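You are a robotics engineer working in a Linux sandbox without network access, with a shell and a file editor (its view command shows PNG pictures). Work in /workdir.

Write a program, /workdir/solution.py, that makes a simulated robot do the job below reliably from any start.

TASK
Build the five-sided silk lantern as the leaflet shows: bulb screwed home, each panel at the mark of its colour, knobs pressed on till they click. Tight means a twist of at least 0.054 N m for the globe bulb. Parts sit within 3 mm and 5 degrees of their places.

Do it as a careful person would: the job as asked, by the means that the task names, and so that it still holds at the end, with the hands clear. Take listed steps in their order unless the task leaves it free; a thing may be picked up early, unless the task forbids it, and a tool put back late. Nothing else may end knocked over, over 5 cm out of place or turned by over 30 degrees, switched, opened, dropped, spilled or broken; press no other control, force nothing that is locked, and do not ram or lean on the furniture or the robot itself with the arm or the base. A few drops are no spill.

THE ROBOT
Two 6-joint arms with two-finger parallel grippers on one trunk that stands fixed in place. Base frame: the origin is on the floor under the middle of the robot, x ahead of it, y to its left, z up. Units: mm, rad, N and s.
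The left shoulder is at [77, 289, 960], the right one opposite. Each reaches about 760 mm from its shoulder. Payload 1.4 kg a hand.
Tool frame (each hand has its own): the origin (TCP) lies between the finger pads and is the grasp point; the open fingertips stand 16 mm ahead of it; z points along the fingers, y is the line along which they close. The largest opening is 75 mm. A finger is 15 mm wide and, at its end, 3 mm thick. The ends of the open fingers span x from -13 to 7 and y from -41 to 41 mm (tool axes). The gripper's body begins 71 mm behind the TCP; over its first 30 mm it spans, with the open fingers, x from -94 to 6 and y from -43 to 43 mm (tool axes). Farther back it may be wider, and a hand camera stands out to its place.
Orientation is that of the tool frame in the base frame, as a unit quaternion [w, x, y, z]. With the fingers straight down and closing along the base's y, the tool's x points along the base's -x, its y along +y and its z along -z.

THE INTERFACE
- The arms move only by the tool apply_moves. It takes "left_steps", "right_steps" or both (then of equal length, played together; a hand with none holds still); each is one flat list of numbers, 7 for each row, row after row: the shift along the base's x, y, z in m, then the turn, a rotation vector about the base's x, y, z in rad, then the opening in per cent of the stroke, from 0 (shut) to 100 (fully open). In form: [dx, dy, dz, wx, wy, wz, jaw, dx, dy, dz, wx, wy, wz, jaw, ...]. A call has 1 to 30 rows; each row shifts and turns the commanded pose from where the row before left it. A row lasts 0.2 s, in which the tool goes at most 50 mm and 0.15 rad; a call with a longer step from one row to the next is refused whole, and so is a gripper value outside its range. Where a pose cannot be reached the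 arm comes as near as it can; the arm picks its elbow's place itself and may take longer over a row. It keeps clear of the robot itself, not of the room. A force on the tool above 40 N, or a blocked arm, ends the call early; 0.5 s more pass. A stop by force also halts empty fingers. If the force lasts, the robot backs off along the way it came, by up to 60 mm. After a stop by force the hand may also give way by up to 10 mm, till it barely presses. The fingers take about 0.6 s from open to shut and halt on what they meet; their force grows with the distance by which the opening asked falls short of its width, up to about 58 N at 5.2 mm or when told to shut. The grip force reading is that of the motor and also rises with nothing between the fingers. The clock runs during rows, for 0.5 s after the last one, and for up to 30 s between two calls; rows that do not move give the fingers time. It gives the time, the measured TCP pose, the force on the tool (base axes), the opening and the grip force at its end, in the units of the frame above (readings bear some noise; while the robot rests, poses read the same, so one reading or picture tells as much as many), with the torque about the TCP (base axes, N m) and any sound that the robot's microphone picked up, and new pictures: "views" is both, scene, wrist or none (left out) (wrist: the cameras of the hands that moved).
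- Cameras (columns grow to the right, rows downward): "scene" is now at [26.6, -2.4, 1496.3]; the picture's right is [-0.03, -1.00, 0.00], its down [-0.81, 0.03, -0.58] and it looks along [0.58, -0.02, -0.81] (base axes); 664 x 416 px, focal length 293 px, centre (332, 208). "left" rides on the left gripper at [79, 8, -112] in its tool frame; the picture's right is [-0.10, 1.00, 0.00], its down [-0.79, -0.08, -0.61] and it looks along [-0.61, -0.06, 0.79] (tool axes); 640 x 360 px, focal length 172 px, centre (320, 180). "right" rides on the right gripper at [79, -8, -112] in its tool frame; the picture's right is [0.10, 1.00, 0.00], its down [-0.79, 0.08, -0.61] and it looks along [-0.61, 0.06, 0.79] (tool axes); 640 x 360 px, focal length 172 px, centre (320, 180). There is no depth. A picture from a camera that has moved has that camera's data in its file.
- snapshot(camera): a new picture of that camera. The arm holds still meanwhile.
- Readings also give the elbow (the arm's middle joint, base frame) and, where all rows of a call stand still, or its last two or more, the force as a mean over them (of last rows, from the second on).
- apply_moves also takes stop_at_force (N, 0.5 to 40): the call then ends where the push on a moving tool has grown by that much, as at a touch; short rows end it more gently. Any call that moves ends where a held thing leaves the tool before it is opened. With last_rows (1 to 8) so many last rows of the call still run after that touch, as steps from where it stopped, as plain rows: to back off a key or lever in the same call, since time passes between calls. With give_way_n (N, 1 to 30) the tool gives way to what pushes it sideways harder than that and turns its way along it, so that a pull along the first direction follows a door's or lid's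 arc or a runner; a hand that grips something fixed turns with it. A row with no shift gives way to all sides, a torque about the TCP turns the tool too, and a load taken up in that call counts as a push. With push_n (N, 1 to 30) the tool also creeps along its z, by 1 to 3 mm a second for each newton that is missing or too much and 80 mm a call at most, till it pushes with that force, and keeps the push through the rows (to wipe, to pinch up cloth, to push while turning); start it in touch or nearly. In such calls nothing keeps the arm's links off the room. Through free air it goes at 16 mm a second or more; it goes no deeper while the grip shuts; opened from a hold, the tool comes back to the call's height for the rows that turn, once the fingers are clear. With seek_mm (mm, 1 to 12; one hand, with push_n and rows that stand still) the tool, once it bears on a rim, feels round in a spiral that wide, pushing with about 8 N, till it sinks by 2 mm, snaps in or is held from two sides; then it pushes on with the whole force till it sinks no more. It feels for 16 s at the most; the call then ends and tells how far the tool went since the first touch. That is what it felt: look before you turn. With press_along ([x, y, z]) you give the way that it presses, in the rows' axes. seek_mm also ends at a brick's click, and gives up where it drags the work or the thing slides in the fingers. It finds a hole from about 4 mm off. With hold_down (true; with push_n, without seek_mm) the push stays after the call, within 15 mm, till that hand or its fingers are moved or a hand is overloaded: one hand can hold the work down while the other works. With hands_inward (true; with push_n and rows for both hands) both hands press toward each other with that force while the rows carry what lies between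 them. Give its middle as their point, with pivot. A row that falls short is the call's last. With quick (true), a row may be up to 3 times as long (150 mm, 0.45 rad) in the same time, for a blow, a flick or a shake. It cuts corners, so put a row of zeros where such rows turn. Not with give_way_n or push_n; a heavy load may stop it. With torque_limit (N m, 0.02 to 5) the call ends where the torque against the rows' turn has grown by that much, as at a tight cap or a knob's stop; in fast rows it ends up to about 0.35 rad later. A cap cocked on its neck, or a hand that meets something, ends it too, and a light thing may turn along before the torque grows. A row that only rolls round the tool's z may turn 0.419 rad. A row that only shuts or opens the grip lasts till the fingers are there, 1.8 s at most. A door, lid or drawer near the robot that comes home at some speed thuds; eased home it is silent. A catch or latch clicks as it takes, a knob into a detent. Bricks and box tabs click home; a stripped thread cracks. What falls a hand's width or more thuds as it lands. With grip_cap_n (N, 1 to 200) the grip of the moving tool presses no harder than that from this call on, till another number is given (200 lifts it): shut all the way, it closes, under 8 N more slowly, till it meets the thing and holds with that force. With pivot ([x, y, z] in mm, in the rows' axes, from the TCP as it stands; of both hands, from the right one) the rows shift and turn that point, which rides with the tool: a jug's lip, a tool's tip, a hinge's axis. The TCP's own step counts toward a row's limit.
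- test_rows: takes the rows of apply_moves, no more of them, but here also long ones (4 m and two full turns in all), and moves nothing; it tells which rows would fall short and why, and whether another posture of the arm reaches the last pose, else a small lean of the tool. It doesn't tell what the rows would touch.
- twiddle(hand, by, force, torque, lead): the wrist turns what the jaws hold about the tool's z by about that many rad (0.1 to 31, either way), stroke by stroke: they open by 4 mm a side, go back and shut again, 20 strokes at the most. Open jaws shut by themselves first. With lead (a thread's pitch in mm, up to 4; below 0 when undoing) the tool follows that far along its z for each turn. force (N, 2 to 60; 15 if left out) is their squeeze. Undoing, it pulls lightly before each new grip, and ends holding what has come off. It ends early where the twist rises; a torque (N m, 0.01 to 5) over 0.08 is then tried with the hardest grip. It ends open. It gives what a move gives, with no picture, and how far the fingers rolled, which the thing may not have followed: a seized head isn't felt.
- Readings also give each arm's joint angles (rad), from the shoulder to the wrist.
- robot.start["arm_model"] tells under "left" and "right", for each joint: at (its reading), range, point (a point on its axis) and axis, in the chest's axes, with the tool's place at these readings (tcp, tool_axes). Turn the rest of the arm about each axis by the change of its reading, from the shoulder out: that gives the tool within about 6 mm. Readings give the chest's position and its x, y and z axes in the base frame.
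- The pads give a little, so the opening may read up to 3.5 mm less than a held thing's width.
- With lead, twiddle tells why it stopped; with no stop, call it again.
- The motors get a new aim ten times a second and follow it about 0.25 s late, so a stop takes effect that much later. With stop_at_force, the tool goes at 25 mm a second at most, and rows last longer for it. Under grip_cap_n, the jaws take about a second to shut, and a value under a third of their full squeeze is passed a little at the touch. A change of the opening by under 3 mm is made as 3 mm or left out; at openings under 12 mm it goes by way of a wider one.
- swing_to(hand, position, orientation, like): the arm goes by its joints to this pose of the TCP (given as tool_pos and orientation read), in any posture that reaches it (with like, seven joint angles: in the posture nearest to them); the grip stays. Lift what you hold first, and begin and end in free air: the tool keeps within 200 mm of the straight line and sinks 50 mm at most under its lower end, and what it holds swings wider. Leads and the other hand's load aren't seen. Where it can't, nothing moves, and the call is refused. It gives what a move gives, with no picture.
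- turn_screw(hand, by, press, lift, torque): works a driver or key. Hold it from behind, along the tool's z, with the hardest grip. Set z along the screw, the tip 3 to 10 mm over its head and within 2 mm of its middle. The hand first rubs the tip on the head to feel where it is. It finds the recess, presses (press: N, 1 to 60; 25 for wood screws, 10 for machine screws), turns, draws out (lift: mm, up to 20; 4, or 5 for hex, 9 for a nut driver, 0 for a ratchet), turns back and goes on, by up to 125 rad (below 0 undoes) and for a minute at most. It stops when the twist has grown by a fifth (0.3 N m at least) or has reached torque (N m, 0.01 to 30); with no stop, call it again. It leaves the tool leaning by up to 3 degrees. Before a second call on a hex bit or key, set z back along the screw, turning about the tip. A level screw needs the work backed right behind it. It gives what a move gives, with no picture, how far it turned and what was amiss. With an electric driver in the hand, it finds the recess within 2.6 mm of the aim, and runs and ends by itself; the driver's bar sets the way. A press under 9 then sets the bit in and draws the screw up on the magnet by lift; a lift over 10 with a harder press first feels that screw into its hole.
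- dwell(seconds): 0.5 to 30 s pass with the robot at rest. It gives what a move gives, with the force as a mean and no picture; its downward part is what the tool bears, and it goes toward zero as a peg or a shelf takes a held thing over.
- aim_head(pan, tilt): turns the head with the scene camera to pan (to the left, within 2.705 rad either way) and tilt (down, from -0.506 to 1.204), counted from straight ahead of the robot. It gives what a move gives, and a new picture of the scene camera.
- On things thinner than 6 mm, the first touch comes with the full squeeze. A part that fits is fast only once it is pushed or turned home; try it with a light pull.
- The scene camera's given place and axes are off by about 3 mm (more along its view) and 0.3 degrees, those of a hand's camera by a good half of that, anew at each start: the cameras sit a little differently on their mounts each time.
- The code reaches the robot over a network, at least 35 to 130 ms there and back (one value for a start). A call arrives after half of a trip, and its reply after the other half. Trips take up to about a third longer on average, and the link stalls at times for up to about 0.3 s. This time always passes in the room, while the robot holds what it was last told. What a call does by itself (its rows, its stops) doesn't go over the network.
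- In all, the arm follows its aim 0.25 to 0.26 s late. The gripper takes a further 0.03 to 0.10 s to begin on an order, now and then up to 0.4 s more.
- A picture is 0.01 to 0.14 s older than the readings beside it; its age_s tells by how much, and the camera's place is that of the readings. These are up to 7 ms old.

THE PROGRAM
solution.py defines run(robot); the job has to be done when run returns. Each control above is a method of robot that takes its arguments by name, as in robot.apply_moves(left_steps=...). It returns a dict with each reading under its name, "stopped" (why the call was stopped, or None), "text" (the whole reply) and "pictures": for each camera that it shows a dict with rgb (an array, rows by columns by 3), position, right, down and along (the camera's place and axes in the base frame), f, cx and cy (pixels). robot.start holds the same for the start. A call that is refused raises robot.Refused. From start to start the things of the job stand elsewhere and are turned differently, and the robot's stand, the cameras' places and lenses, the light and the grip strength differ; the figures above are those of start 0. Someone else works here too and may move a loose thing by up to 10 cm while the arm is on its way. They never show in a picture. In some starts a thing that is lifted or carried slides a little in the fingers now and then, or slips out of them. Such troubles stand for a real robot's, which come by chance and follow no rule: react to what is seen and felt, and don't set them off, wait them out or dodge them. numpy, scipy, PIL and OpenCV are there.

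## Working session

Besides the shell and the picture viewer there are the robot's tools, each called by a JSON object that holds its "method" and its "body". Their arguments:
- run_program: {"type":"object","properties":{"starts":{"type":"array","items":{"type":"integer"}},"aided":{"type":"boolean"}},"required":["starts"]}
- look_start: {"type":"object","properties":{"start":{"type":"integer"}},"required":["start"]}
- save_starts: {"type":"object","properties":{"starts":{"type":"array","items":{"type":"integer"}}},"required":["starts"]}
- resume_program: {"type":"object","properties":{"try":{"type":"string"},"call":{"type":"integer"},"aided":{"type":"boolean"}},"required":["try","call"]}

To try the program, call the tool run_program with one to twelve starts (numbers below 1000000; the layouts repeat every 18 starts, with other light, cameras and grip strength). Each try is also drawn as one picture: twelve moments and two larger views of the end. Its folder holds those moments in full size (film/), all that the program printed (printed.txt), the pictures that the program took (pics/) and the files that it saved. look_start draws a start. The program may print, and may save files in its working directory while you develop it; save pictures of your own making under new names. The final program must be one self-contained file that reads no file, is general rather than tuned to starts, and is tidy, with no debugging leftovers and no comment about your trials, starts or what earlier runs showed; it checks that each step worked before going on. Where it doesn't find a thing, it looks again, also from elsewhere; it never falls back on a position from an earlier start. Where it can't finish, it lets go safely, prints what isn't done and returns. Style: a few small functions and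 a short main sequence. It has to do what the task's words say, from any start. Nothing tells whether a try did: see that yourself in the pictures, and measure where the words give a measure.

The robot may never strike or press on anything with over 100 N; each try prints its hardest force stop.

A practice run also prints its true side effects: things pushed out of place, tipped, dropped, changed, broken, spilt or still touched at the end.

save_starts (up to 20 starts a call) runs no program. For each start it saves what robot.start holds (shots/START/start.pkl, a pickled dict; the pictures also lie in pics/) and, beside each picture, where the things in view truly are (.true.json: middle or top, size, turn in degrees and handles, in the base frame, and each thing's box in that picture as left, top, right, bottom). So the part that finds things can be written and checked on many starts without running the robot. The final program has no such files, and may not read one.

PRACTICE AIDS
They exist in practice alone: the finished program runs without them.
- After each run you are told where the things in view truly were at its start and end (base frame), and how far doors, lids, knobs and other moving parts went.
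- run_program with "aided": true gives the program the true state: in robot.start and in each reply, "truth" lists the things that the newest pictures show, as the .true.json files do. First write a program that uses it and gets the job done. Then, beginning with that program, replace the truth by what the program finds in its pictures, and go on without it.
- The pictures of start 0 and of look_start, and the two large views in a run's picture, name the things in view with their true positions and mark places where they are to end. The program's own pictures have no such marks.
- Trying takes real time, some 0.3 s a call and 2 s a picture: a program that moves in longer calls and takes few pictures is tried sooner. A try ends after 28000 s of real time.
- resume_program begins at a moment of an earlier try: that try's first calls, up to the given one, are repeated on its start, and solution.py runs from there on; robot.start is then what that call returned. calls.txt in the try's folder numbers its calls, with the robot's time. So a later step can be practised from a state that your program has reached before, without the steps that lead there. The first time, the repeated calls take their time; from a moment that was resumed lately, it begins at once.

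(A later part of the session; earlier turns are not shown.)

View /workdir/tmp/chk/sheet.png

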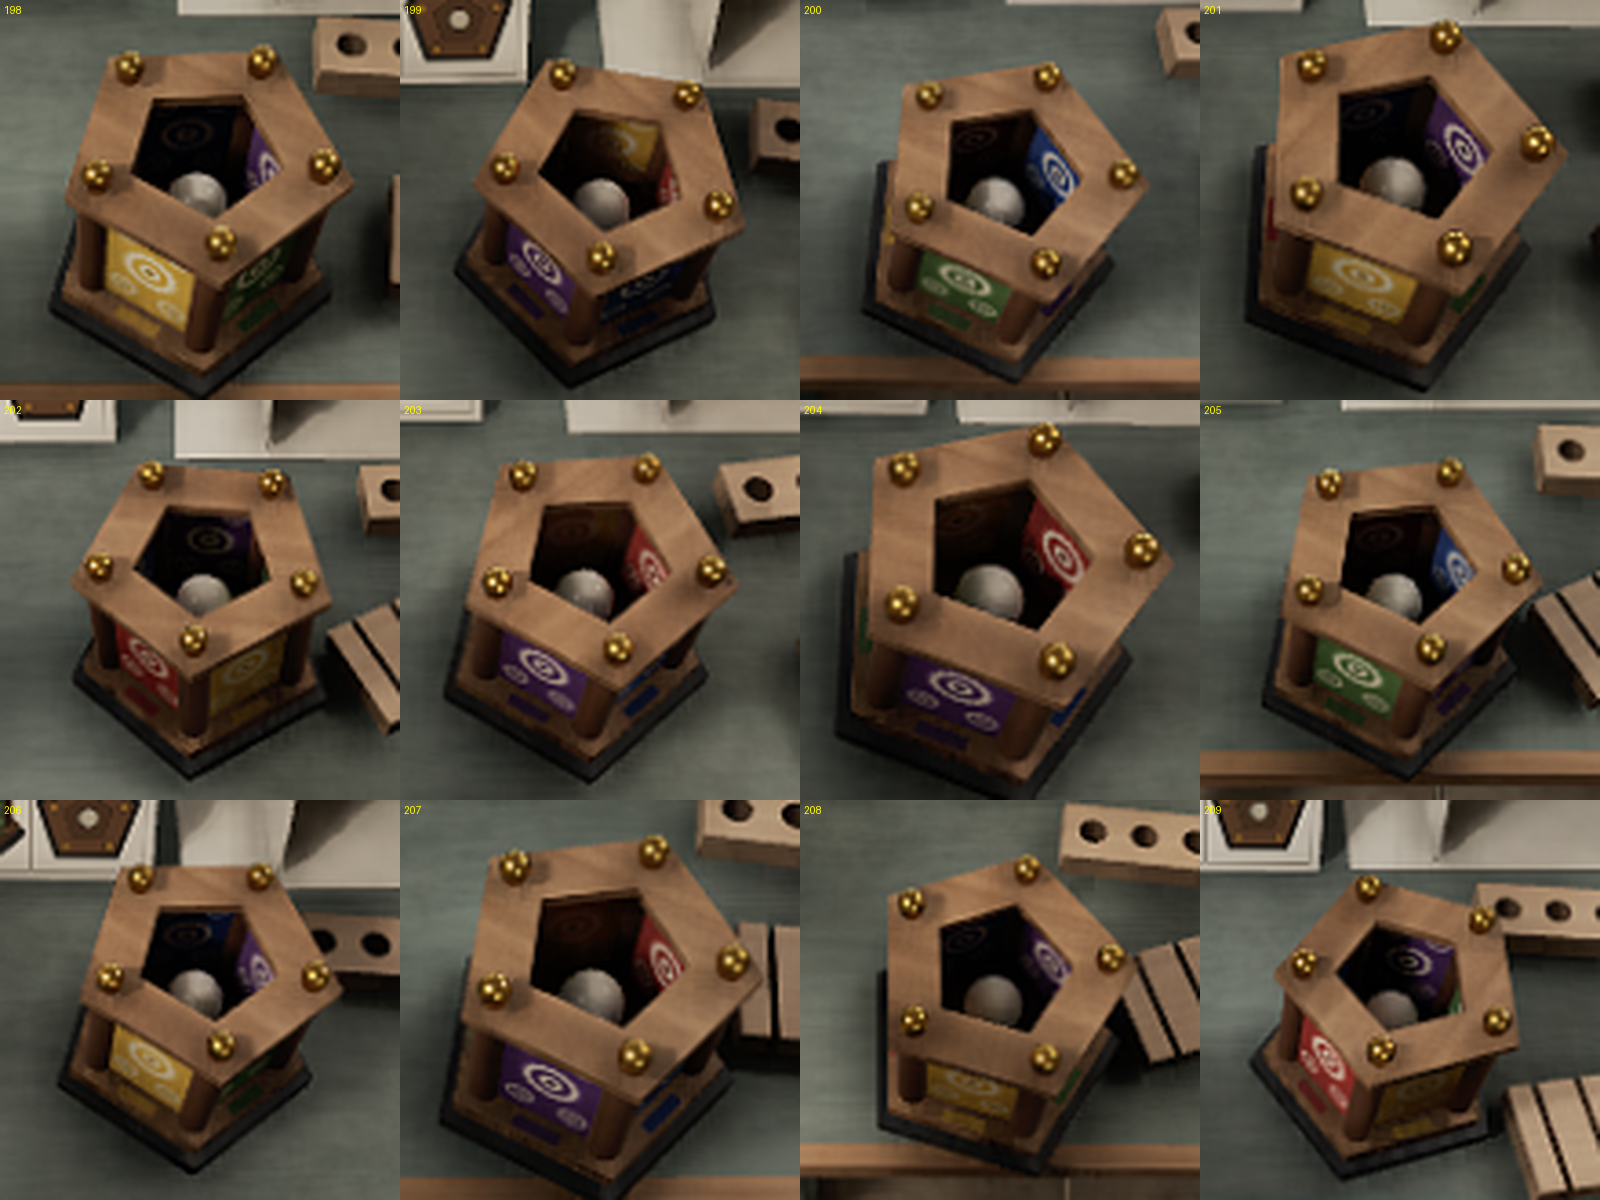

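```bash
cd /workdir; cat runs/060_start206/printed.txt; awk '$3!="s" || $4!="apply_moves" || NF>4' runs/060_start206/calls.txt | grep -v "snapshot$" | head -40; echo; head -12 runs/060_start206/calls.txt;  ls runs/060_start206/pics/*scene.png; cat runs/060_start206/pics/890_right.json 2>/dev/null | head -c 600; echo; ls runs/060_start200/pics/*scene.png; cat src/p4_arm.py
```

```text
Trying again, as the left arm was stopped: stopped in row 4 (left hand): the force on the tool passed its limit at 40 N (the readings are from after the stop); the commanded pose is now the measured one
The lantern is built.
1 0.9 s swing_to
3 4.8 s swing_to
5 7.7 s aim_head
662 1059.9 s swing_to
665 1064.2 s swing_to

1 0.9 s swing_to
2 4.1 s apply_moves
3 4.8 s swing_to
4 6.5 s apply_moves
5 7.7 s aim_head
6 41.9 s apply_moves
7 41.9 s snapshot
8 46.8 s apply_moves
9 50.4 s apply_moves
10 50.5 s snapshot
11 54.0 s apply_moves
12 54.2 s snapshot
runs/060_start206/pics/000_scene.png
runs/060_start206/pics/006_scene.png

runs/060_start200/pics/000_scene.png
runs/060_start200/pics/006_scene.png
# ---------------------------------------------------------------- the arms

# For each joint: its stiffness (N mm/rad), and how far friction makes it trail its aim either way (rad).
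STIFFNESS = np.array([80, 80, 70, 12, 12, 10]) * 1e3
SLACK = np.array([[-7, -23, -19, -10, -9, -10], [7, 23, 12, 10, 9, 10]]) * 1e-3
BACKLASH = 2.2e-3
# How far the six joints and the place of the whole arm may be off their readings.
OFFSET_DOUBT = np.r_[np.radians([1.5, 2.0, 2.0, 3.0, 2.5, 2.5]), 5.0, 5.0, 4.0]
GRAIN = np.repeat([0.1, rad(0.01)], 3)
STROKE = 75.0
MISHAPS = ("out of reach", "leant on something")


class Setback(Exception):
    """A step did not work out; if that is because a thing was not found at its place, this names it."""

    def __init__(self, text, astray=None):
        super().__init__(text)
        self.astray = astray


class Arm:
    """An arm, steered by joint angles; what its camera sees corrects the offsets of its joint readings."""

    def __init__(self, robot, name):
        self.robot, self.name, self.side = robot, name, 1 if name == "left" else -1
        self.offsets, self.drift, self.owed = np.zeros(9), OFFSET_DOUBT ** 2, np.zeros(6)
        self.other = self.q = self.held = self.hold = self.planned_hold = self.hold_doubt = self.way_out = None
        self.read(robot.start)
        self.aim, self.push, self.jaw, self.adrift, self.clicked = self.q, 0.0, STROKE, True, False
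        self.mount = inv(self.pose) @ Picture(robot.start["pictures"][name]).pose

    def call(self, control, **arguments):
        """Use a control and read both arms afresh, as even the one that rests creeps."""
        try:
            reply = getattr(self.robot, control)(**arguments)
        except self.robot.Refused as refusal:
            raise Setback("a call was refused: %s" % refusal)
        self.read(reply)
        self.other.read(reply)
        self.clicked |= any(sound in str(reply.get("heard")) for sound in ("snap", "click"))

    def read(self, reply):
        value = {key[len(self.name) + 1:]: v for key, v in reply.items() if key.startswith(self.name)}
        q = np.array(value["joint angles"])[JOINTS]
        q += np.linalg.pinv(jacobian(self.side, q)[:3]) @ (value["tool_pos"] - forward(self.side, q)[:3, 3])
        if self.q is not None:
            q[0] = np.clip(self.q[0], q[0] - BACKLASH, q[0] + BACKLASH)
            moved = np.minimum(np.abs(q - self.q), 0.5)
            self.drift += np.r_[0.01 * moved + 0.0007 * (moved.max() > 0.002), np.full(3, 2.0 * moved.max())] ** 2
        self.q, self.opening, self.reply, self.picture = q, value["opening"], reply, None
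        self.force, self.twist = np.array(value.get("mean force", value["wrist_force"])), value["wrist_torque"][2]
        self.correct(0.0)

    def correct(self, change):
        self.offsets = self.offsets + change
        if self.held:
            self.held.pose = self.pose @ self.hold

    @property
    def pose(self):
        return shift(*self.offsets[6:]) @ forward(self.side, self.q + self.offsets[:6])

    @property
    def grips(self):
        """Whether the opening is that of the part that should be in the fingers."""
        return abs(self.opening - self.held.kind.width) < min(3.0, self.held.kind.width / 2)

    def posture(self, pose):
        return inverse(self.side, shift(*-self.offsets[6:]) @ pose) - self.offsets[:6]

    def play(self, aims, jaw=None, rest=1, **options):
        """Send postures as rows, split where they are too far apart, and then some rows of rest."""
        self.jaw = min(self.jaw if jaw is None else jaw, STROKE)
        aims = [self.aim, *np.clip(aims, LIMITS[0], LIMITS[1])]
        aims += aims[-1:] * rest
        twists = self.rounded(np.vstack([self.steps(a, b) for a, b in zip(aims, aims[1:])]))
        rows = np.c_[twists * [1e-3, 1e-3, 1e-3, 1, 1, 1], np.full(len(twists), self.jaw / STROKE * 100)]
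        self.aim = aims[-1]
        for first in range(0, len(rows), 30):
            steps = {self.name + "_steps": np.ravel(rows[first:first + 30]).tolist()}
            self.call("apply_moves", **steps, **options)
            mishaps = [self.reply["stopped"], *(words for words in MISHAPS if words in self.reply["text"])]
            if any(mishaps):
                for arm in (self, self.other):
                    arm.aim, arm.push, arm.adrift = arm.q, 0.0, True
                raise Setback("the %s arm was stopped: %s" % (self.name, next(filter(None, mishaps))))

    def steps(self, a, b):
        for count in itertools.count(1):
            poses = forward(self.side, np.linspace(a, b, count + 1))
            twists = np.array([twist_to(*pair) for pair in zip(poses, poses[1:])])
            if np.all(np.linalg.norm(twists.reshape(-1, 2, 3), axis=2) < [48, 0.14]):
                return twists

    def rounded(self, twists):
        """The robot rounds each row; carry what that loses on to the next one, or the commanded pose would wander."""
        exact = np.cumsum([self.owed, *twists], 0)
        sent = (exact / GRAIN).round() * GRAIN
        self.owed = exact[-1] - sent[-1]
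        return np.diff(sent, axis=0)

    def anchor(self):
        """If the commanded pose is not known, as after a stop, command the arm afresh to where it is."""
        if self.adrift:
            self.aim, self.push, pose = self.q, 0.0, forward(self.side, self.q)
            x, y, z, w = Rotation.from_matrix(pose[:3, :3]).as_quat()
            with contextlib.suppress(Setback):
                self.call("swing_to", hand=self.name, position=pose[:3, 3].tolist(), orientation=[w, x, y, z],
                          like=np.insert(self.q, 2, 0.0).tolist())
                self.adrift = False

    def follow(self, postures, push=0.0, **options):
        """Pass through the postures, leading each joint by its friction, and bearing down with a push (N)."""
        give = -jacobian(self.side, self.q)[2] / STIFFNESS
        aims, lead, last = [], np.clip(self.aim - self.q - self.push * give, *(1.3 * SLACK)), self.q
        for q, force in zip(postures, np.linspace(self.push, push, 4)[1:].tolist() + [push] * len(postures)):
            step = q - last
            least = SLACK * np.interp(np.abs(step), (0.003, 0.015), (0.55, 0.9))
            lead = np.clip(lead, np.where(step > 3e-4, least[1], -np.inf), np.where(step < -3e-4, least[0], np.inf))
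            aims.append(q + lead + force * give)
            last = q
        aims[-1], self.push = last + lead + push * give, push
        self.play(aims, **options)

    def glide(self, goal, step=15.0, **options):
        """Move the tool along a straight line."""
        start = self.pose
        twist = twist_to(start, goal)
        count = int(max(np.linalg.norm(twist[:3]), 250 * np.linalg.norm(twist[3:])) / step) + 1
        self.follow([self.posture(nudged(start, twist * (k + 1) / count)) for k in range(count)], **options)

    def aside(self, twists, point):
        """Postures that shift a point sideways and turn it about the vertical, with the light joints alone."""
        joints = [0, 3, 4, 5]
        weights = np.array([1, 1, 0.1, 15, 15, 60])
        postures = np.tile(self.q, (len(twists), 1))
        rates = self.sway(point)[:, joints] * weights[:, None]
        postures[:, joints] += np.linalg.lstsq(rates, (twists * weights).T, None)[0].T
        return postures

    def settle(self, goal, within=0.7, tip=np.zeros(3), tries=4, by_dip=False):
        """Correct sideways until a point that rides with the tool is over its goal, or would dip onto it."""
        for _ in range(tries):
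            miss, arc = twist_to(self.pose @ shift(*tip), goal @ shift(*tip)), self.sway(place(self.pose, tip))[:, 1]
            miss -= miss[2] * (arc / arc[2] if by_dip else np.eye(6)[2])
            if np.linalg.norm(miss[:2]) < within and abs(miss[5]) < 0.015 * within:
                return
            self.follow(self.aside(miss[None], place(self.pose, tip)))

    def dip(self, depth):
        """Lower or raise the tool by the shoulder alone; friction keeps the other joints just where they are."""
        goal, aim, self.push = self.pose[2, 3] - depth, self.q + 0.3 * (self.aim - self.q), 0.0
        aim[1] = self.q[1] + (0.02 if depth > 0 else -0.014)
        for _ in range(3):
            aim[1] += (goal - self.pose[2, 3]) / jacobian(self.side, self.q)[2, 1]
            self.play(np.linspace(self.aim, aim, 4)[1:])
            if (self.pose[2, 3] - goal) * np.sign(depth) < 1.5 or self.force[2] * np.sign(depth) > 3.5:
                return

    def stir(self, goal, tip, radius, yaw, push):
        """Bear down lightly and move the tip round its goal in widening loops, so that it finds its hole."""
        phase = np.linspace(0, 1, 28)
        size = np.abs(np.sin(math.pi * phase ** 1.5)) ** 0.7
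        loops = np.sin(np.outer(phase, [22, 17, 0, 0, 0, 13]) + [0, 1, 0, 0, 0, 0]) * [radius, radius, 0, 0, 0, yaw]
        miss = twist_to(self.pose @ shift(*tip), goal @ shift(*tip)) * [1, 1, 0, 0, 0, 1]
        self.follow(self.aside(miss + size[:, None] * loops, place(self.pose, tip)), push)

    def bear(self, push):
        self.follow([self.q] * 4, push, rest=2)

    def grip(self, opening, **options):
        self.play([self.aim], jaw=opening, rest=4, **options)

    def withdraw(self):
        """Leave a tight place by the way that was noted on going in."""
        way_out, self.way_out = self.way_out, None
        if way_out is not None:
            self.glide(way_out, 12)

    def look(self):
        self.picture = self.picture or Picture(self.robot.snapshot(camera=self.name)["pictures"][self.name])
        self.picture.pose = self.pose @ self.mount
        return self.picture

    def calibrate(self):
        """Learn just how the camera sits on the hand, from where it sees the open fingers."""
        picture = self.look()
        doubt = spread((1.5, 1.5, 1.5, 0.12, 0.12, 0.12), picture.pose, self.pose)
        fit = locate(picture, (), finger_edges(), self.pose, doubt, 0.7)
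        if fit.share > 0.35:
            self.mount = inv(fit.pose) @ picture.pose

    def sway(self, point):
        """How a change of the offsets moves a frame at this point that rides with the tool."""
        rates = np.c_[jacobian(self.side, self.q + self.offsets[:6]), np.eye(6, 3)]
        return np.r_[rates[:3] + np.cross(rates[3:].T, point - self.pose[:3, 3]).T, rates[3:]]
```

{"method": "run_program", "body": {"starts": [210,211,212,213,214,215,300,301,302,303,304,305]}}

```text
start 210: the program ran to its end; ended at 1154 s after 703 calls; force stops 0; side effects: none; picture: runs/061_start210/film.png
truly, at the start (base frame, mm): lantern base middle [347.0, 73.0, 770.0], turned 2.0 degrees; grooved post middle [425.0, -71.0, 816.0], turned -172.0 degrees; blue silk panel middle [296.0, -148.0, 801.0], turned 14.0 degrees; grooved post middle [432.0, -116.0, 816.0], turned -172.0 degrees; red silk panel middle [315.0, -222.0, 801.0], turned 14.0 degrees; grooved post middle [438.0, -160.0, 816.0], turned -172.0 degrees; yellow silk panel middle [289.0, -118.0, 801.0], turned 14.0 degrees; grooved post middle [445.0, -205.0, 816.0], turned -172.0 degrees; green silk panel middle [306.0, -187.0, 801.0], turned 14.0 degrees; grooved post middle [451.0, -250.0, 816.0], turned -172.0 degrees; purple silk panel middle [323.0, -253.0, 801.0], turned 14.0 degrees; five-sided crown ring middle [391.0, 306.0, 745.0], turned -179.0 degrees; globe bulb middle [450.0, 468.0, 756.0], turned -29.0 degrees; brass ball knob middle [203.0, 133.0, 750.0], turned 167.0 degrees; brass ball knob middle [241.0, 238.0, 750.0], turned -89.0 degrees; brass ball knob middle [193.0, 228.0, 750.0], turned -155.0 degrees
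truly, at the end (base frame, mm): lantern base middle [281.0, 24.0, 770.0], turned 20.0 degrees; grooved post middle [341.0, 59.0, 832.0], turned 39.0 degrees; blue silk panel middle [236.0, 46.0, 829.0], turned 56.0 degrees; grooved post middle [260.0, 82.0, 832.0], turned 110.0 degrees; red silk panel middle [239.0, -23.0, 829.0], turned 128.0 degrees; grooved post middle [345.0, -26.0, 832.0], turned -33.0 degrees; yellow silk panel middle [305.0, -40.0, 829.0], turned 20.0 degrees; grooved post middle [213.0, 11.0, 832.0], turned -178.0 degrees; green silk panel middle [343.0, 16.0, 829.0], turned 93.0 degrees; grooved post middle [265.0, -55.0, 832.0], turned -106.0 degrees; purple silk panel middle [300.0, 70.0, 829.0], turned -16.0 degrees; five-sided crown ring middle [276.0, 13.0, 890.0], turned 92.0 degrees; globe bulb middle [285.0, 14.0, 818.0], turned 87.0 degrees; brass ball knob middle [345.0, -26.0, 905.0], turned -38.0 degrees; brass ball knob middle [341.0, 59.0, 905.0], turned 66.0 degrees; brass ball knob middle [265.0, -55.0, 905.0], turned 29.0 degrees
The lantern is built.

start 211: the program ran to its end; ended at 1073 s after 664 calls; force stops 0; side effects: none; picture: runs/061_start211/film.png
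truly, at the start (base frame, mm): lantern base middle [329.0, -149.0, 770.0], turned 167.0 degrees; grooved post middle [411.0, -312.0, 816.0], turned -171.0 degrees; blue silk panel middle [292.0, -348.0, 801.0], turned -16.0 degrees; grooved post middle [418.0, -356.0, 816.0], turned -171.0 degrees; red silk panel middle [271.0, -422.0, 801.0], turned -16.0 degrees; grooved post middle [425.0, -401.0, 816.0], turned -171.0 degrees; yellow silk panel middle [301.0, -318.0, 801.0], turned -16.0 degrees; grooved post middle [432.0, -445.0, 816.0], turned -171.0 degrees; green silk panel middle [281.0, -388.0, 801.0], turned -16.0 degrees; grooved post middle [439.0, -490.0, 816.0], turned -171.0 degrees; purple silk panel middle [263.0, -452.0, 801.0], turned -16.0 degrees; five-sided crown ring middle [406.0, 133.0, 745.0], turned -104.0 degrees; globe bulb middle [308.0, 312.0, 756.0], turned 84.0 degrees; brass ball knob middle [275.0, 65.0, 750.0], turned -86.0 degrees; brass ball knob middle [258.0, 18.0, 750.0], turned 178.0 degrees; brass ball knob middle [228.0, 93.0, 750.0], turned -87.0 degrees
truly, at the end (base frame, mm): lantern base middle [325.0, -141.0, 770.0], turned 166.0 degrees; grooved post middle [382.0, -84.0, 832.0], turned 40.0 degrees; blue silk panel middle [349.0, -185.0, 829.0], turned 22.0 degrees; grooved post middle [388.0, -169.0, 832.0], turned -32.0 degrees; red silk panel middle [385.0, -127.0, 829.0], turned 94.0 degrees; grooved post middle [300.0, -64.0, 832.0], turned 113.0 degrees; yellow silk panel middle [340.0, -74.0, 829.0], turned -14.0 degrees; grooved post middle [310.0, -201.0, 832.0], turned -104.0 degrees; green silk panel middle [277.0, -100.0, 829.0], turned 58.0 degrees; grooved post middle [255.0, -136.0, 832.0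], turned -176.0 degrees; purple silk panel middle [281.0, -168.0, 829.0], turned -50.0 degrees; five-sided crown ring middle [334.0, -125.0, 890.0], turned -50.0 degrees; globe bulb middle [327.0, -131.0, 818.0], turned 49.0 degrees; brass ball knob middle [388.0, -169.0, 905.0], turned -105.0 degrees; brass ball knob middle [381.0, -85.0, 905.0], turned 143.0 degrees; brass ball knob middle [255.0, -136.0, 905.0], turned 148.0 degrees
The lantern is built.

start 212: the program ran to its end; ended at 1989 s after 1140 calls; force stops 0; side effects: none; picture: runs/061_start212/film.png
truly, at the start (base frame, mm): lantern base middle [431.0, -105.0, 770.0], turned -94.0 degrees; grooved post middle [471.0, -295.0, 816.0], turned -171.0 degrees; blue silk panel middle [335.0, -298.0, 801.0], turned 4.0 degrees; grooved post middle [478.0, -339.0, 816.0], turned -171.0 degrees; red silk panel middle [340.0, -375.0, 801.0], turned 4.0 degrees; grooved post middle [485.0, -383.0, 816.0], turned -171.0 degrees; yellow silk panel middle [333.0, -267.0, 801.0], turned 4.0 degrees; grooved post middle [492.0, -428.0, 816.0], turned -171.0 degrees; green silk panel middle [338.0, -339.0, 801.0], turned 4.0 degrees; grooved post middle [499.0, -472.0, 816.0], turned -171.0 degrees; purple silk panel middle [342.0, -406.0, 801.0], turned 4.0 degrees; five-sided crown ring middle [456.0, 196.0, 745.0], turned -86.0 degrees; globe bulb middle [316.0, 399.0, 756.0], turned 156.0 degrees; brass ball knob middle [290.0, 62.0, 750.0], turned 74.0 degrees; brass ball knob middle [239.0, 60.0, 750.0], turned -66.0 degrees; brass ball knob middle [321.0, 119.0, 750.0], turned 175.0 degrees
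truly, at the end (base frame, mm): lantern base middle [365.0, -109.0, 770.0], turned -69.0 degrees; grooved post middle [422.0, -87.0, 832.0], turned 21.0 degrees; blue silk panel middle [387.0, -64.0, 829.0], turned -33.0 degrees; grooved post middle [351.0, -40.0, 832.0], turned 93.0 degrees; red silk panel middle [318.0, -67.0, 829.0], turned 39.0 degrees; grooved post middle [401.0, -168.0, 832.0], turned -51.0 degrees; yellow silk panel middle [300.0, -133.0, 829.0], turned 111.0 degrees; grooved post middle [286.0, -94.0, 832.0], turned 165.0 degrees; green silk panel middle [359.0, -171.0, 829.0], turned 3.0 degrees; grooved post middle [316.0, -173.0, 832.0], turned -123.0 degrees; purple silk panel middle [412.0, -128.0, 829.0], turned 75.0 degrees; five-sided crown ring middle [361.0, -120.0, 890.0], turned -141.0 degrees; globe bulb middle [355.0, -112.0, 818.0], turned 78.0 degrees; brass ball knob middle [401.0, -168.0, 905.0], turned -76.0 degrees; brass ball knob middle [422.0, -87.0, 905.0], turned -45.0 degrees; brass ball knob middle [316.0, -173.0, 905.0], turned 145.0 degrees
Trying again, as the right arm was stopped: stopped in row 9 (right hand): the held thing left the tool; the commanded pose is now the measured one
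Trying again, as the fingers missed the knob
Trying again, as the knob is not where it was
Trying again, as the left arm was stopped: stopped in row 5 (left hand): the held thing left the tool; the commanded pose is now the measured one
Trying again, as the knob is not where it was
Trying again, as no grasp takes the knob to its place
Trying again, as no way for the right arm
Trying again, as no grasp takes the knob to its place
Trying again, as no grasp takes the knob to its place
Trying again, as the knob is not home
The lantern is built.

start 213: the program ran to its end; ended at 1109 s after 684 calls; force stops 0; side effects: none; picture: runs/061_start213/film.png
truly, at the start (base frame, mm): lantern base middle [383.0, -8.0, 770.0], turned 81.0 degrees; grooved post middle [435.0, -200.0, 816.0], turned -172.0 degrees; blue silk panel middle [316.0, -267.0, 801.0], turned 10.0 degrees; grooved post middle [441.0, -245.0, 816.0], turned -172.0 degrees; red silk panel middle [330.0, -343.0, 801.0], turned 10.0 degrees; grooved post middle [447.0, -289.0, 816.0], turned -172.0 degrees; yellow silk panel middle [310.0, -236.0, 801.0], turned 10.0 degrees; grooved post middle [453.0, -334.0, 816.0], turned -172.0 degrees; green silk panel middle [323.0, -307.0, 801.0], turned 10.0 degrees; grooved post middle [460.0, -378.0, 816.0], turned -172.0 degrees; purple silk panel middle [335.0, -373.0, 801.0], turned 10.0 degrees; five-sided crown ring middle [420.0, 219.0, 745.0], turned -90.0 degrees; globe bulb middle [415.0, 377.0, 756.0], turned -130.0 degrees; brass ball knob middle [292.0, 208.0, 750.0], turned -14.0 degrees; brass ball knob middle [195.0, 78.0, 750.0], turned -81.0 degrees; brass ball knob middle [297.0, 260.0, 750.0], turned -126.0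 degrees
truly, at the end (base frame, mm): lantern base middle [318.0, -72.0, 770.0], turned 84.0 degrees; grooved post middle [390.0, -37.0, 832.0], turned 31.0 degrees; blue silk panel middle [278.0, -102.0, 829.0], turned 120.0 degrees; grooved post middle [313.0, -2.0, 832.0], turned 104.0 degrees; red silk panel middle [340.0, -130.0, 829.0], turned 12.0 degrees; grooved post middle [382.0, -121.0, 832.0], turned -40.0 degrees; yellow silk panel middle [386.0, -79.0, 829.0], turned 84.0 degrees; grooved post middle [256.0, -65.0, 832.0], turned 174.0 degrees; green silk panel middle [351.0, -19.0, 829.0], turned -25.0 degrees; grooved post middle [299.0, -139.0, 832.0], turned -113.0 degrees; purple silk panel middle [285.0, -34.0, 829.0], turned 48.0 degrees; five-sided crown ring middle [336.0, -68.0, 890.0], turned -59.0 degrees; globe bulb middle [328.0, -73.0, 818.0], turned 106.0 degrees; brass ball knob middle [390.0, -37.0, 905.0], turned 14.0 degrees; brass ball knob middle [381.0, -121.0, 905.0], turned -158.0 degrees; brass ball knob middle [256.0, -65.0, 905.0], turned -25.0 degrees
The lantern is built.

start 214: the program ran to its end; ended at 1145 s after 714 calls; force stops 0; side effects: none; picture: runs/061_start214/film.png
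truly, at the start (base frame, mm): lantern base middle [426.0, -31.0, 770.0], turned -88.0 degrees; grooved post middle [545.0, -253.0, 816.0], turned -177.0 degrees; blue silk panel middle [369.0, -272.0, 801.0], turned 6.0 degrees; grooved post middle [547.0, -298.0, 816.0], turned -177.0 degrees; red silk panel middle [377.0, -348.0, 801.0], turned 6.0 degrees; grooved post middle [550.0, -343.0, 816.0], turned -177.0 degrees; yellow silk panel middle [366.0, -240.0, 801.0], turned 6.0 degrees; grooved post middle [552.0, -388.0, 816.0], turned -177.0 degrees; green silk panel middle [373.0, -312.0, 801.0], turned 6.0 degrees; grooved post middle [554.0, -433.0, 816.0], turned -177.0 degrees; purple silk panel middle [381.0, -379.0, 801.0], turned 6.0 degrees; five-sided crown ring middle [512.0, 179.0, 745.0], turned -89.0 degrees; globe bulb middle [548.0, 346.0, 756.0], turned 94.0 degrees; brass ball knob middle [370.0, 132.0, 750.0], turned -56.0 degrees; brass ball knob middle [390.0, 190.0, 750.0], turned 63.0 degrees; brass ball knob middle [328.0, 142.0, 750.0], turned 79.0 degrees
truly, at the end (base frame, mm): lantern base middle [375.0, -104.0, 770.0], turned -73.0 degrees; grooved post middle [434.0, -86.0, 832.0], turned 17.0 degrees; blue silk panel middle [400.0, -60.0, 829.0], turned -37.0 degrees; grooved post middle [366.0, -35.0, 832.0], turned 90.0 degrees; red silk panel middle [332.0, -60.0, 829.0], turned 35.0 degrees; grooved post middle [406.0, -166.0, 832.0], turned -55.0 degrees; yellow silk panel middle [309.0, -124.0, 829.0], turned 107.0 degrees; grooved post middle [297.0, -83.0, 832.0], turned 161.0 degrees; green silk panel middle [363.0, -165.0, 829.0], turned -1.0 degrees; grooved post middle [322.0, -164.0, 832.0], turned -127.0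 degrees; purple silk panel middle [420.0, -125.0, 829.0], turned 71.0 degrees; five-sided crown ring middle [370.0, -114.0, 890.0], turned -145.0 degrees; globe bulb middle [365.0, -107.0, 818.0], turned 76.0 degrees; brass ball knob middle [406.0, -166.0, 905.0], turned -99.0 degrees; brass ball knob middle [322.0, -164.0, 905.0], turned 79.0 degrees; brass ball knob middle [433.0, -86.0, 905.0], turned 35.0 degrees
The lantern is built.

start 215: the program ran to its end; ended at 1433 s after 819 calls; force stops 0; side effects: none; picture: runs/061_start215/film.png
truly, at the start (base frame, mm): lantern base middle [460.0, 6.0, 770.0], turned -178.0 degrees; grooved post middle [563.0, -144.0, 816.0], turned 180.0 degrees; blue silk panel middle [446.0, -180.0, 801.0], turned -23.0 degrees; grooved post middle [563.0, -189.0, 816.0], turned 180.0 degrees; red silk panel middle [416.0, -250.0, 801.0], turned -23.0 degrees; grooved post middle [563.0, -234.0, 816.0], turned 180.0 degrees; yellow silk panel middle [459.0, -151.0, 801.0], turned -23.0 degrees; grooved post middle [562.0, -279.0, 816.0], turned 180.0 degrees; green silk panel middle [430.0, -217.0, 801.0], turned -23.0 degrees; grooved post middle [562.0, -324.0, 816.0], turned 180.0 degrees; purple silk panel middle [404.0, -279.0, 801.0], turned -23.0 degrees; five-sided crown ring middle [564.0, 280.0, 745.0], turned -90.0 degrees; globe bulb middle [579.0, 412.0, 756.0], turned -108.0 degrees; brass ball knob middle [432.0, 248.0, 750.0], turned 71.0 degrees; brass ball knob middle [416.0, 164.0, 750.0], turned 169.0 degrees; brass ball knob middle [359.0, 193.0, 750.0], turned 0.0 degrees
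truly, at the end (base frame, mm): lantern base middle [413.0, -16.0, 770.0], turned 147.0 degrees; grooved post middle [486.0, 18.0, 832.0], turned 20.0 degrees; blue silk panel middle [422.0, -65.0, 829.0], turned 3.0 degrees; grooved post middle [415.0, 65.0, 832.0], turned 93.0 degrees; red silk panel middle [475.0, -23.0, 829.0], turned 75.0 degrees; grooved post middle [464.0, -64.0, 832.0], turned -51.0 degrees; yellow silk panel middle [451.0, 42.0, 829.0], turned -33.0 degrees; grooved post middle [349.0, 11.0, 832.0], turned 165.0 degrees; green silk panel middle [383.0, 38.0, 829.0], turned 40.0 degrees; grooved post middle [379.0, -68.0, 832.0], turned -123.0 degrees; purple silk panel middle [364.0, -29.0, 829.0], turned 111.0 degrees; five-sided crown ring middle [425.0, -14.0, 890.0], turned -141.0 degrees; globe bulb middle [419.0, -7.0, 818.0], turned 128.0 degrees; brass ball knob middle [379.0, -68.0, 905.0], turned 89.0 degrees; brass ball knob middle [486.0, 18.0, 905.0], turned 140.0 degrees; brass ball knob middle [464.0, -64.0, 905.0], turned 3.0 degrees
Trying again, as the base is not where it was
The lantern is built.

start 300: the program ran to its end; ended at 1391 s after 851 calls; force stops 0; side effects: none; picture: runs/061_start300/film.png
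truly, at the start (base frame, mm): lantern base middle [347.0, 73.0, 770.0], turned 2.0 degrees; grooved post middle [425.0, -71.0, 816.0], turned -172.0 degrees; blue silk panel middle [296.0, -148.0, 801.0], turned 14.0 degrees; grooved post middle [432.0, -116.0, 816.0], turned -172.0 degrees; red silk panel middle [315.0, -222.0, 801.0], turned 14.0 degrees; grooved post middle [438.0, -160.0, 816.0], turned -172.0 degrees; yellow silk panel middle [289.0, -118.0, 801.0], turned 14.0 degrees; grooved post middle [445.0, -205.0, 816.0], turned -172.0 degrees; green silk panel middle [306.0, -187.0, 801.0], turned 14.0 degrees; grooved post middle [451.0, -250.0, 816.0], turned -172.0 degrees; purple silk panel middle [323.0, -253.0, 801.0], turned 14.0 degrees; five-sided crown ring middle [391.0, 306.0, 745.0], turned -179.0 degrees; globe bulb middle [450.0, 468.0, 756.0], turned -29.0 degrees; brass ball knob middle [203.0, 133.0, 750.0], turned 167.0 degrees; brass ball knob middle [241.0, 238.0, 750.0], turned -89.0 degrees; brass ball knob middle [193.0, 228.0, 750.0], turned -155.0 degrees
truly, at the end (base frame, mm): lantern base middle [280.0, 41.0, 770.0], turned -16.0 degrees; grooved post middle [297.0, 101.0, 832.0], turned 74.0 degrees; blue silk panel middle [257.0, 86.0, 829.0], turned 20.0 degrees; grooved post middle [350.0, 34.0, 832.0], turned 2.0 degrees; red silk panel middle [220.0, 29.0, 829.0], turned 92.0 degrees; grooved post middle [218.0, 71.0, 832.0], turned 147.0 degrees; yellow silk panel middle [262.0, -25.0, 829.0], turned -15.0 degrees; grooved post middle [303.0, -36.0, 832.0], turned -70.0 degrees; green silk panel middle [327.0, -1.0, 829.0], turned 57.0 degrees; grooved post middle [221.0, -13.0, 832.0], turned -142.0 degrees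; purple silk panel middle [323.0, 67.0, 829.0], turned 129.0 degrees; five-sided crown ring middle [271.0, 26.0, 890.0], turned 129.0 degrees; globe bulb middle [278.0, 32.0, 818.0], turned 78.0 degrees; brass ball knob middle [303.0, -36.0, 905.0], turned -28.0 degrees; brass ball knob middle [221.0, -13.0, 905.0], turned 45.0 degrees; brass ball knob middle [350.0, 34.0, 905.0], turned 54.0 degrees
Trying again, as the base is not where it was
Trying again, as the left arm was stopped: stopped in row 20 (left hand): the held thing left the tool; the commanded pose is now the measured one
Trying again, as the knob is not where it was
The lantern is built.

start 301: the program ran to its end; ended at 1066 s after 661 calls; force stops 0; side effects: none; picture: runs/061_start301/film.png
truly, at the start (base frame, mm): lantern base middle [329.0, -149.0, 770.0], turned 167.0 degrees; grooved post middle [411.0, -312.0, 816.0], turned -171.0 degrees; blue silk panel middle [292.0, -348.0, 801.0], turned -16.0 degrees; grooved post middle [418.0, -356.0, 816.0], turned -171.0 degrees; red silk panel middle [271.0, -422.0, 801.0], turned -16.0 degrees; grooved post middle [425.0, -401.0, 816.0], turned -171.0 degrees; yellow silk panel middle [301.0, -318.0, 801.0], turned -16.0 degrees; grooved post middle [432.0, -445.0, 816.0], turned -171.0 degrees; green silk panel middle [281.0, -388.0, 801.0], turned -16.0 degrees; grooved post middle [439.0, -490.0, 816.0], turned -171.0 degrees; purple silk panel middle [263.0, -452.0, 801.0], turned -16.0 degrees; five-sided crown ring middle [406.0, 133.0, 745.0], turned -104.0 degrees; globe bulb middle [308.0, 312.0, 756.0], turned 84.0 degrees; brass ball knob middle [275.0, 65.0, 750.0], turned -86.0 degrees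; brass ball knob middle [258.0, 18.0, 750.0], turned 178.0 degrees; brass ball knob middle [228.0, 93.0, 750.0], turned -87.0 degrees
truly, at the end (base frame, mm): lantern base middle [326.0, -144.0, 770.0], turned 166.0 degrees; grooved post middle [384.0, -88.0, 832.0], turned 38.0 degrees; blue silk panel middle [351.0, -187.0, 829.0], turned 22.0 degrees; grooved post middle [390.0, -172.0, 832.0], turned -32.0 degrees; red silk panel middle [386.0, -130.0, 829.0], turned 94.0 degrees; grooved post middle [302.0, -67.0, 832.0], turned 112.0 degrees; yellow silk panel middle [342.0, -77.0, 829.0], turned -14.0 degrees; grooved post middle [311.0, -203.0, 832.0], turned -105.0 degrees; green silk panel middle [279.0, -102.0, 829.0], turned 58.0 degrees; grooved post middle [257.0, -138.0, 832.0], turned -176.0 degrees; purple silk panel middle [283.0, -171.0, 829.0], turned -50.0 degrees; five-sided crown ring middle [336.0, -138.0, 890.0], turned -122.0 degrees; globe bulb middle [329.0, -134.0, 818.0], turned 57.0 degrees; brass ball knob middle [390.0, -172.0, 905.0], turned -121.0 degrees; brass ball knob middle [384.0, -88.0, 905.0], turned 142.0 degrees; brass ball knob middle [311.0, -203.0, 905.0], turned 132.0 degrees
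The lantern is built.

start 302: the program ran to its end; ended at 1137 s after 682 calls; force stops 0; side effects: none; picture: runs/061_start302/film.png
truly, at the start (base frame, mm): lantern base middle [431.0, -105.0, 770.0], turned -94.0 degrees; grooved post middle [471.0, -295.0, 816.0], turned -171.0 degrees; blue silk panel middle [335.0, -298.0, 801.0], turned 4.0 degrees; grooved post middle [478.0, -339.0, 816.0], turned -171.0 degrees; red silk panel middle [340.0, -375.0, 801.0], turned 4.0 degrees; grooved post middle [485.0, -383.0, 816.0], turned -171.0 degrees; yellow silk panel middle [333.0, -267.0, 801.0], turned 4.0 degrees; grooved post middle [492.0, -428.0, 816.0], turned -171.0 degrees; green silk panel middle [338.0, -339.0, 801.0], turned 4.0 degrees; grooved post middle [499.0, -472.0, 816.0], turned -171.0 degrees; purple silk panel middle [342.0, -406.0, 801.0], turned 4.0 degrees; five-sided crown ring middle [456.0, 196.0, 745.0], turned -86.0 degrees; globe bulb middle [316.0, 399.0, 756.0], turned 156.0 degrees; brass ball knob middle [290.0, 62.0, 750.0], turned 74.0 degrees; brass ball knob middle [239.0, 60.0, 750.0], turned -66.0 degrees; brass ball knob middle [321.0, 119.0, 750.0], turned 175.0 degrees
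truly, at the end (base frame, mm): lantern base middle [360.0, -119.0, 770.0], turned -118.0 degrees; grooved post middle [403.0, -64.0, 832.0], turned 44.0 degrees; blue silk panel middle [408.0, -105.0, 829.0], turned 98.0 degrees; grooved post middle [414.0, -148.0, 832.0], turned -28.0 degrees; red silk panel middle [361.0, -57.0, 829.0], turned -10.0 degrees; grooved post middle [319.0, -49.0, 832.0], turned 116.0 degrees; yellow silk panel middle [299.0, -87.0, 829.0], turned 62.0 degrees; grooved post middle [338.0, -185.0, 832.0], turned -100.0 degrees; green silk panel middle [308.0, -154.0, 829.0], turned -46.0 degrees; grooved post middle [279.0, -124.0, 832.0], turned -172.0 degrees; purple silk panel middle [377.0, -166.0, 829.0], turned 26.0 degrees; five-sided crown ring middle [357.0, -108.0, 890.0], turned -46.0 degrees; globe bulb middle [351.0, -114.0, 818.0], turned 122.0 degrees; brass ball knob middle [414.0, -148.0, 905.0], turned 58.0 degrees; brass ball knob middle [402.0, -64.0, 905.0], turned -112.0 degrees; brass ball knob middle [338.0, -185.0, 905.0], turned 144.0 degrees
The lantern is built.

start 303: the program ran to its end; ended at 1245 s after 715 calls; force stops 0; side effects: none; picture: runs/061_start303/film.png
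truly, at the start (base frame, mm): lantern base middle [383.0, -8.0, 770.0], turned 81.0 degrees; grooved post middle [435.0, -200.0, 816.0], turned -172.0 degrees; blue silk panel middle [316.0, -267.0, 801.0], turned 10.0 degrees; grooved post middle [441.0, -245.0, 816.0], turned -172.0 degrees; red silk panel middle [330.0, -343.0, 801.0], turned 10.0 degrees; grooved post middle [447.0, -289.0, 816.0], turned -172.0 degrees; yellow silk panel middle [310.0, -236.0, 801.0], turned 10.0 degrees; grooved post middle [453.0, -334.0, 816.0], turned -172.0 degrees; green silk panel middle [323.0, -307.0, 801.0], turned 10.0 degrees; grooved post middle [460.0, -378.0, 816.0], turned -172.0 degrees; purple silk panel middle [335.0, -373.0, 801.0], turned 10.0 degrees; five-sided crown ring middle [420.0, 219.0, 745.0], turned -90.0 degrees; globe bulb middle [415.0, 377.0, 756.0], turned -130.0 degrees; brass ball knob middle [292.0, 208.0, 750.0], turned -14.0 degrees; brass ball knob middle [195.0, 78.0, 750.0], turned -81.0 degrees; brass ball knob middle [297.0, 260.0, 750.0], turned -126.0 degrees
truly, at the end (base frame, mm): lantern base middle [318.0, -79.0, 770.0], turned 82.0 degrees; grooved post middle [392.0, -47.0, 832.0], turned 28.0 degrees; blue silk panel middle [236.0, -286.0, 781.0], turned -128.0 degrees; grooved post middle [316.0, -9.0, 832.0], turned 100.0 degrees; red silk panel middle [330.0, -343.0, 801.0], turned 10.0 degrees; grooved post middle [379.0, -131.0, 832.0], turned -44.0 degrees; yellow silk panel middle [385.0, -88.0, 829.0], turned 81.0 degrees; grooved post middle [256.0, -70.0, 832.0], turned 170.0 degrees; green silk panel middle [354.0, -28.0, 829.0], turned -26.0 degrees; grooved post middle [296.0, -145.0, 832.0], turned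 -116.0 degrees; purple silk panel middle [335.0, -373.0, 801.0], turned 10.0 degrees; five-sided crown ring middle [420.0, 219.0, 745.0], turned -90.0 degrees; globe bulb middle [328.0, -80.0, 818.0], turned 103.0 degrees; brass ball knob middle [292.0, 208.0, 750.0], turned -14.0 degrees; brass ball knob middle [195.0, 78.0, 750.0], turned -81.0 degrees; brass ball knob middle [297.0, 260.0, 750.0], turned -126.0 degrees
Trying again, as the right arm was stopped: stopped in row 4 (right hand): the held thing left the tool; the commanded pose is now the measured one
Trying again, as the fingers missed the blue panel
Trying again, as the fingers missed the blue panel
Trying again, as the fingers missed the blue panel
Trying again, as the fingers missed the blue panel
Trying again, as the fingers missed the blue panel
Trying again, as the fingers missed the blue panel
Trying again, as the fingers missed the blue panel
Trying again, as the fingers missed the blue panel
Trying again, as the fingers missed the blue panel
Trying again, as the fingers missed the blue panel
Trying again, as the fingers missed the blue panel
Trying again, as the fingers missed the blue panel
Trying again, as the fingers missed the blue panel
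Trying again, as the fingers missed the blue panel
Trying again, as the fingers missed the blue panel
Trying again, as the fingers missed the blue panel
Trying again, as the fingers missed the blue panel
Trying again, as the fingers missed the blue panel
Trying again, as the fingers missed the blue panel
Trying again, as the fingers missed the blue panel
Giving up, as the fingers missed the blue panel. Not done: setting the panels, setting the ring, pressing on the knobs.

start 304: the program ran to its end; ended at 1190 s after 727 calls; force stops 1, the hardest at 40 N; side effects: none; picture: runs/061_start304/film.png
truly, at the start (base frame, mm): lantern base middle [426.0, -31.0, 770.0], turned -88.0 degrees; grooved post middle [545.0, -253.0, 816.0], turned -177.0 degrees; blue silk panel middle [369.0, -272.0, 801.0], turned 6.0 degrees; grooved post middle [547.0, -298.0, 816.0], turned -177.0 degrees; red silk panel middle [377.0, -348.0, 801.0], turned 6.0 degrees; grooved post middle [550.0, -343.0, 816.0], turned -177.0 degrees; yellow silk panel middle [366.0, -240.0, 801.0], turned 6.0 degrees; grooved post middle [552.0, -388.0, 816.0], turned -177.0 degrees; green silk panel middle [373.0, -312.0, 801.0], turned 6.0 degrees; grooved post middle [554.0, -433.0, 816.0], turned -177.0 degrees; purple silk panel middle [381.0, -379.0, 801.0], turned 6.0 degrees; five-sided crown ring middle [512.0, 179.0, 745.0], turned -89.0 degrees; globe bulb middle [548.0, 346.0, 756.0], turned 94.0 degrees; brass ball knob middle [370.0, 132.0, 750.0], turned -56.0 degrees; brass ball knob middle [390.0, 190.0, 750.0], turned 63.0 degrees; brass ball knob middle [328.0, 142.0, 750.0], turned 79.0 degrees
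truly, at the end (base frame, mm): lantern base middle [375.0, -100.0, 770.0], turned -68.0 degrees; grooved post middle [433.0, -77.0, 832.0], turned 22.0 degrees; blue silk panel middle [397.0, -54.0, 829.0], turned -32.0 degrees; grooved post middle [361.0, -32.0, 832.0], turned 94.0 degrees; red silk panel middle [329.0, -59.0, 829.0], turned 40.0 degrees; grooved post middle [413.0, -159.0, 832.0], turned -49.0 degrees; yellow silk panel middle [312.0, -127.0, 829.0], turned 112.0 degrees; grooved post middle [296.0, -87.0, 832.0], turned 166.0 degrees; green silk panel middle [370.0, -162.0, 829.0], turned 4.0 degrees; grooved post middle [328.0, -165.0, 832.0], turned -122.0 degrees; purple silk panel middle [423.0, -119.0, 829.0], turned 76.0 degrees; five-sided crown ring middle [372.0, -111.0, 890.0], turned -140.0 degrees; globe bulb middle [366.0, -104.0, 818.0], turned -144.0 degrees; brass ball knob middle [328.0, -165.0, 905.0], turned -94.0 degrees; brass ball knob middle [433.0, -77.0, 905.0], turned 100.0 degrees; brass ball knob middle [413.0, -159.0, 905.0], turned 41.0 degrees
Trying again, as the left arm was stopped: stopped in row 3 (left hand): the force on the tool passed its limit at 40 N (the readings are from after the stop); the commanded pose is now the measured one
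The lantern is built.

start 305: the program ran to its end; ended at 1341 s after 799 calls; force stops 0; side effects: none; picture: runs/061_start305/film.png
truly, at the start (base frame, mm): lantern base middle [460.0, 6.0, 770.0], turned -178.0 degrees; grooved post middle [563.0, -144.0, 816.0], turned 180.0 degrees; blue silk panel middle [446.0, -180.0, 801.0], turned -23.0 degrees; grooved post middle [563.0, -189.0, 816.0], turned 180.0 degrees; red silk panel middle [416.0, -250.0, 801.0], turned -23.0 degrees; grooved post middle [563.0, -234.0, 816.0], turned 180.0 degrees; yellow silk panel middle [459.0, -151.0, 801.0], turned -23.0 degrees; grooved post middle [562.0, -279.0, 816.0], turned 180.0 degrees; green silk panel middle [430.0, -217.0, 801.0], turned -23.0 degrees; grooved post middle [562.0, -324.0, 816.0], turned 180.0 degrees; purple silk panel middle [404.0, -279.0, 801.0], turned -23.0 degrees; five-sided crown ring middle [564.0, 280.0, 745.0], turned -90.0 degrees; globe bulb middle [579.0, 412.0, 756.0], turned -108.0 degrees; brass ball knob middle [432.0, 248.0, 750.0], turned 71.0 degrees; brass ball knob middle [416.0, 164.0, 750.0], turned 169.0 degrees; brass ball knob middle [359.0, 193.0, 750.0], turned 0.0 degrees
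truly, at the end (base frame, mm): lantern base middle [419.0, -11.0, 770.0], turned 151.0 degrees; grooved post middle [489.0, 28.0, 832.0], turned 25.0 degrees; blue silk panel middle [431.0, -60.0, 829.0], turned 7.0 degrees; grooved post middle [415.0, 70.0, 832.0], turned 97.0 degrees; red silk panel middle [481.0, -13.0, 829.0], turned 79.0 degrees; grooved post middle [473.0, -55.0, 832.0], turned -47.0 degrees; yellow silk panel middle [452.0, 49.0, 829.0], turned -29.0 degrees; grooved post middle [353.0, 11.0, 832.0], turned 169.0 degrees; green silk panel middle [384.0, 40.0, 829.0], turned 43.0 degrees; grooved post middle [389.0, -65.0, 832.0], turned -119.0 degrees; purple silk panel middle [371.0, -27.0, 829.0], turned 115.0 degrees; five-sided crown ring middle [430.0, -9.0, 890.0], turned -137.0 degrees; globe bulb middle [424.0, -2.0, 818.0], turned -166.0 degrees; brass ball knob middle [389.0, -65.0, 905.0], turned 78.0 degrees; brass ball knob middle [489.0, 28.0, 905.0], turned 145.0 degrees; brass ball knob middle [473.0, -55.0, 905.0], turned -9.0 degrees
The lantern is built.
```

```bash
cd /workdir; grep -v "snapshot$\|apply_moves$" runs/061_start303/calls.txt | tr '\n' ';'; ls runs/061_start303/pics/*.png | sed 's/.*\///' | tr '\n' ' '
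```

```text
1 0.9 s swing_to;3 4.5 s swing_to;5 8.1 s aim_head;332 590.6 s swing_to;333 591.4 s swing_to;352 617.3 s aim_head;370 648.4 s aim_head;386 677.1 s aim_head;399 703.1 s aim_head;414 732.0 s aim_head;433 764.1 s aim_head;450 794.1 s aim_head;466 823.4 s aim_head;482 852.7 s aim_head;531 931.6 s aim_head;548 960.4 s aim_head;566 990.2 s aim_head;582 1018.0 s aim_head;599 1047.2 s aim_head;615 1074.9 s aim_head;632 1103.6 s aim_head;650 1132.9 s aim_head;667 1161.1 s aim_head;682 1188.1 s aim_head;698 1215.9 s aim_head;000_left.png 000_right.png 000_scene.png 006_scene.png 009_left.png 013_right.png 015_right.png 018_right.png 021_right.png 026_right.png 029_right.png 031_right.png 036_right.png 040_left.png 043_left.png 045_left.png 051_left.png 055_left.png 056_right.png 063_left.png 064_right.png 080_left.png 081_right.png 085_left.png 089_right.png 168_right.png 171_right.png 174_right.png 178_right.png 181_right.png 183_right.png 199_right.png 202_right.png 204_right.png 209_right.png 211_right.png 214_right.png 229_right.png 231_right.png 233_right.png 239_right.png 241_right.png 245_right.png 256_right.png 258_right.png 261_right.png 265_right.png 268_right.png 271_right.png 280_right.png 283_right.png 286_right.png 291_right.png 293_right.png 298_right.png 312_right.png 322_right.png 325_right.png 328_right.png 331_right.png 336_right.png 339_right.png 352_right.png 354_right.png 356_right.png 360_right.png 375_right.png 378_right.png 382_right.png 391_scene.png 393_right.png 397_right.png 399_right.png 409_scene.png 411_right.png 414_right.png 416_right.png 425_scene.png 427_right.png 429_right.png 431_right.png 438_scene.png 440_right.png 443_right.png 445_right.png 453_scene.png 455_right.png 461_right.png 466_right.png 472_scene.png 474_right.png 478_right.png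 481_right.png 489_scene.png 491_right.png 494_right.png 496_right.png 505_scene.png 507_right.png 512_right.png 515_right.png 521_scene.png 523_right.png 525_right.png 528_right.png 534_right.png 538_right.png 557_right.png 559_right.png 561_right.png 564_right.png 571_scene.png 573_right.png 576_right.png 578_right.png 588_scene.png 590_right.png 593_right.png 596_right.png 606_scene.png 608_right.png 611_right.png 615_right.png 622_scene.png 624_right.png 629_right.png 632_right.png 639_scene.png 641_right.png 643_right.png 646_right.png 655_scene.png 657_right.png 660_right.png 664_right.png 672_scene.png 674_right.png 679_right.png 684_right.png 690_scene.png 692_right.png 694_right.png 697_right.png 707_scene.png 709_right.png 711_right.png 714_right.png 722_scene.png 724_right.png 727_right.png 731_right.png 738_scene.png 740_right.png 742_right.png 746_right.png 
```

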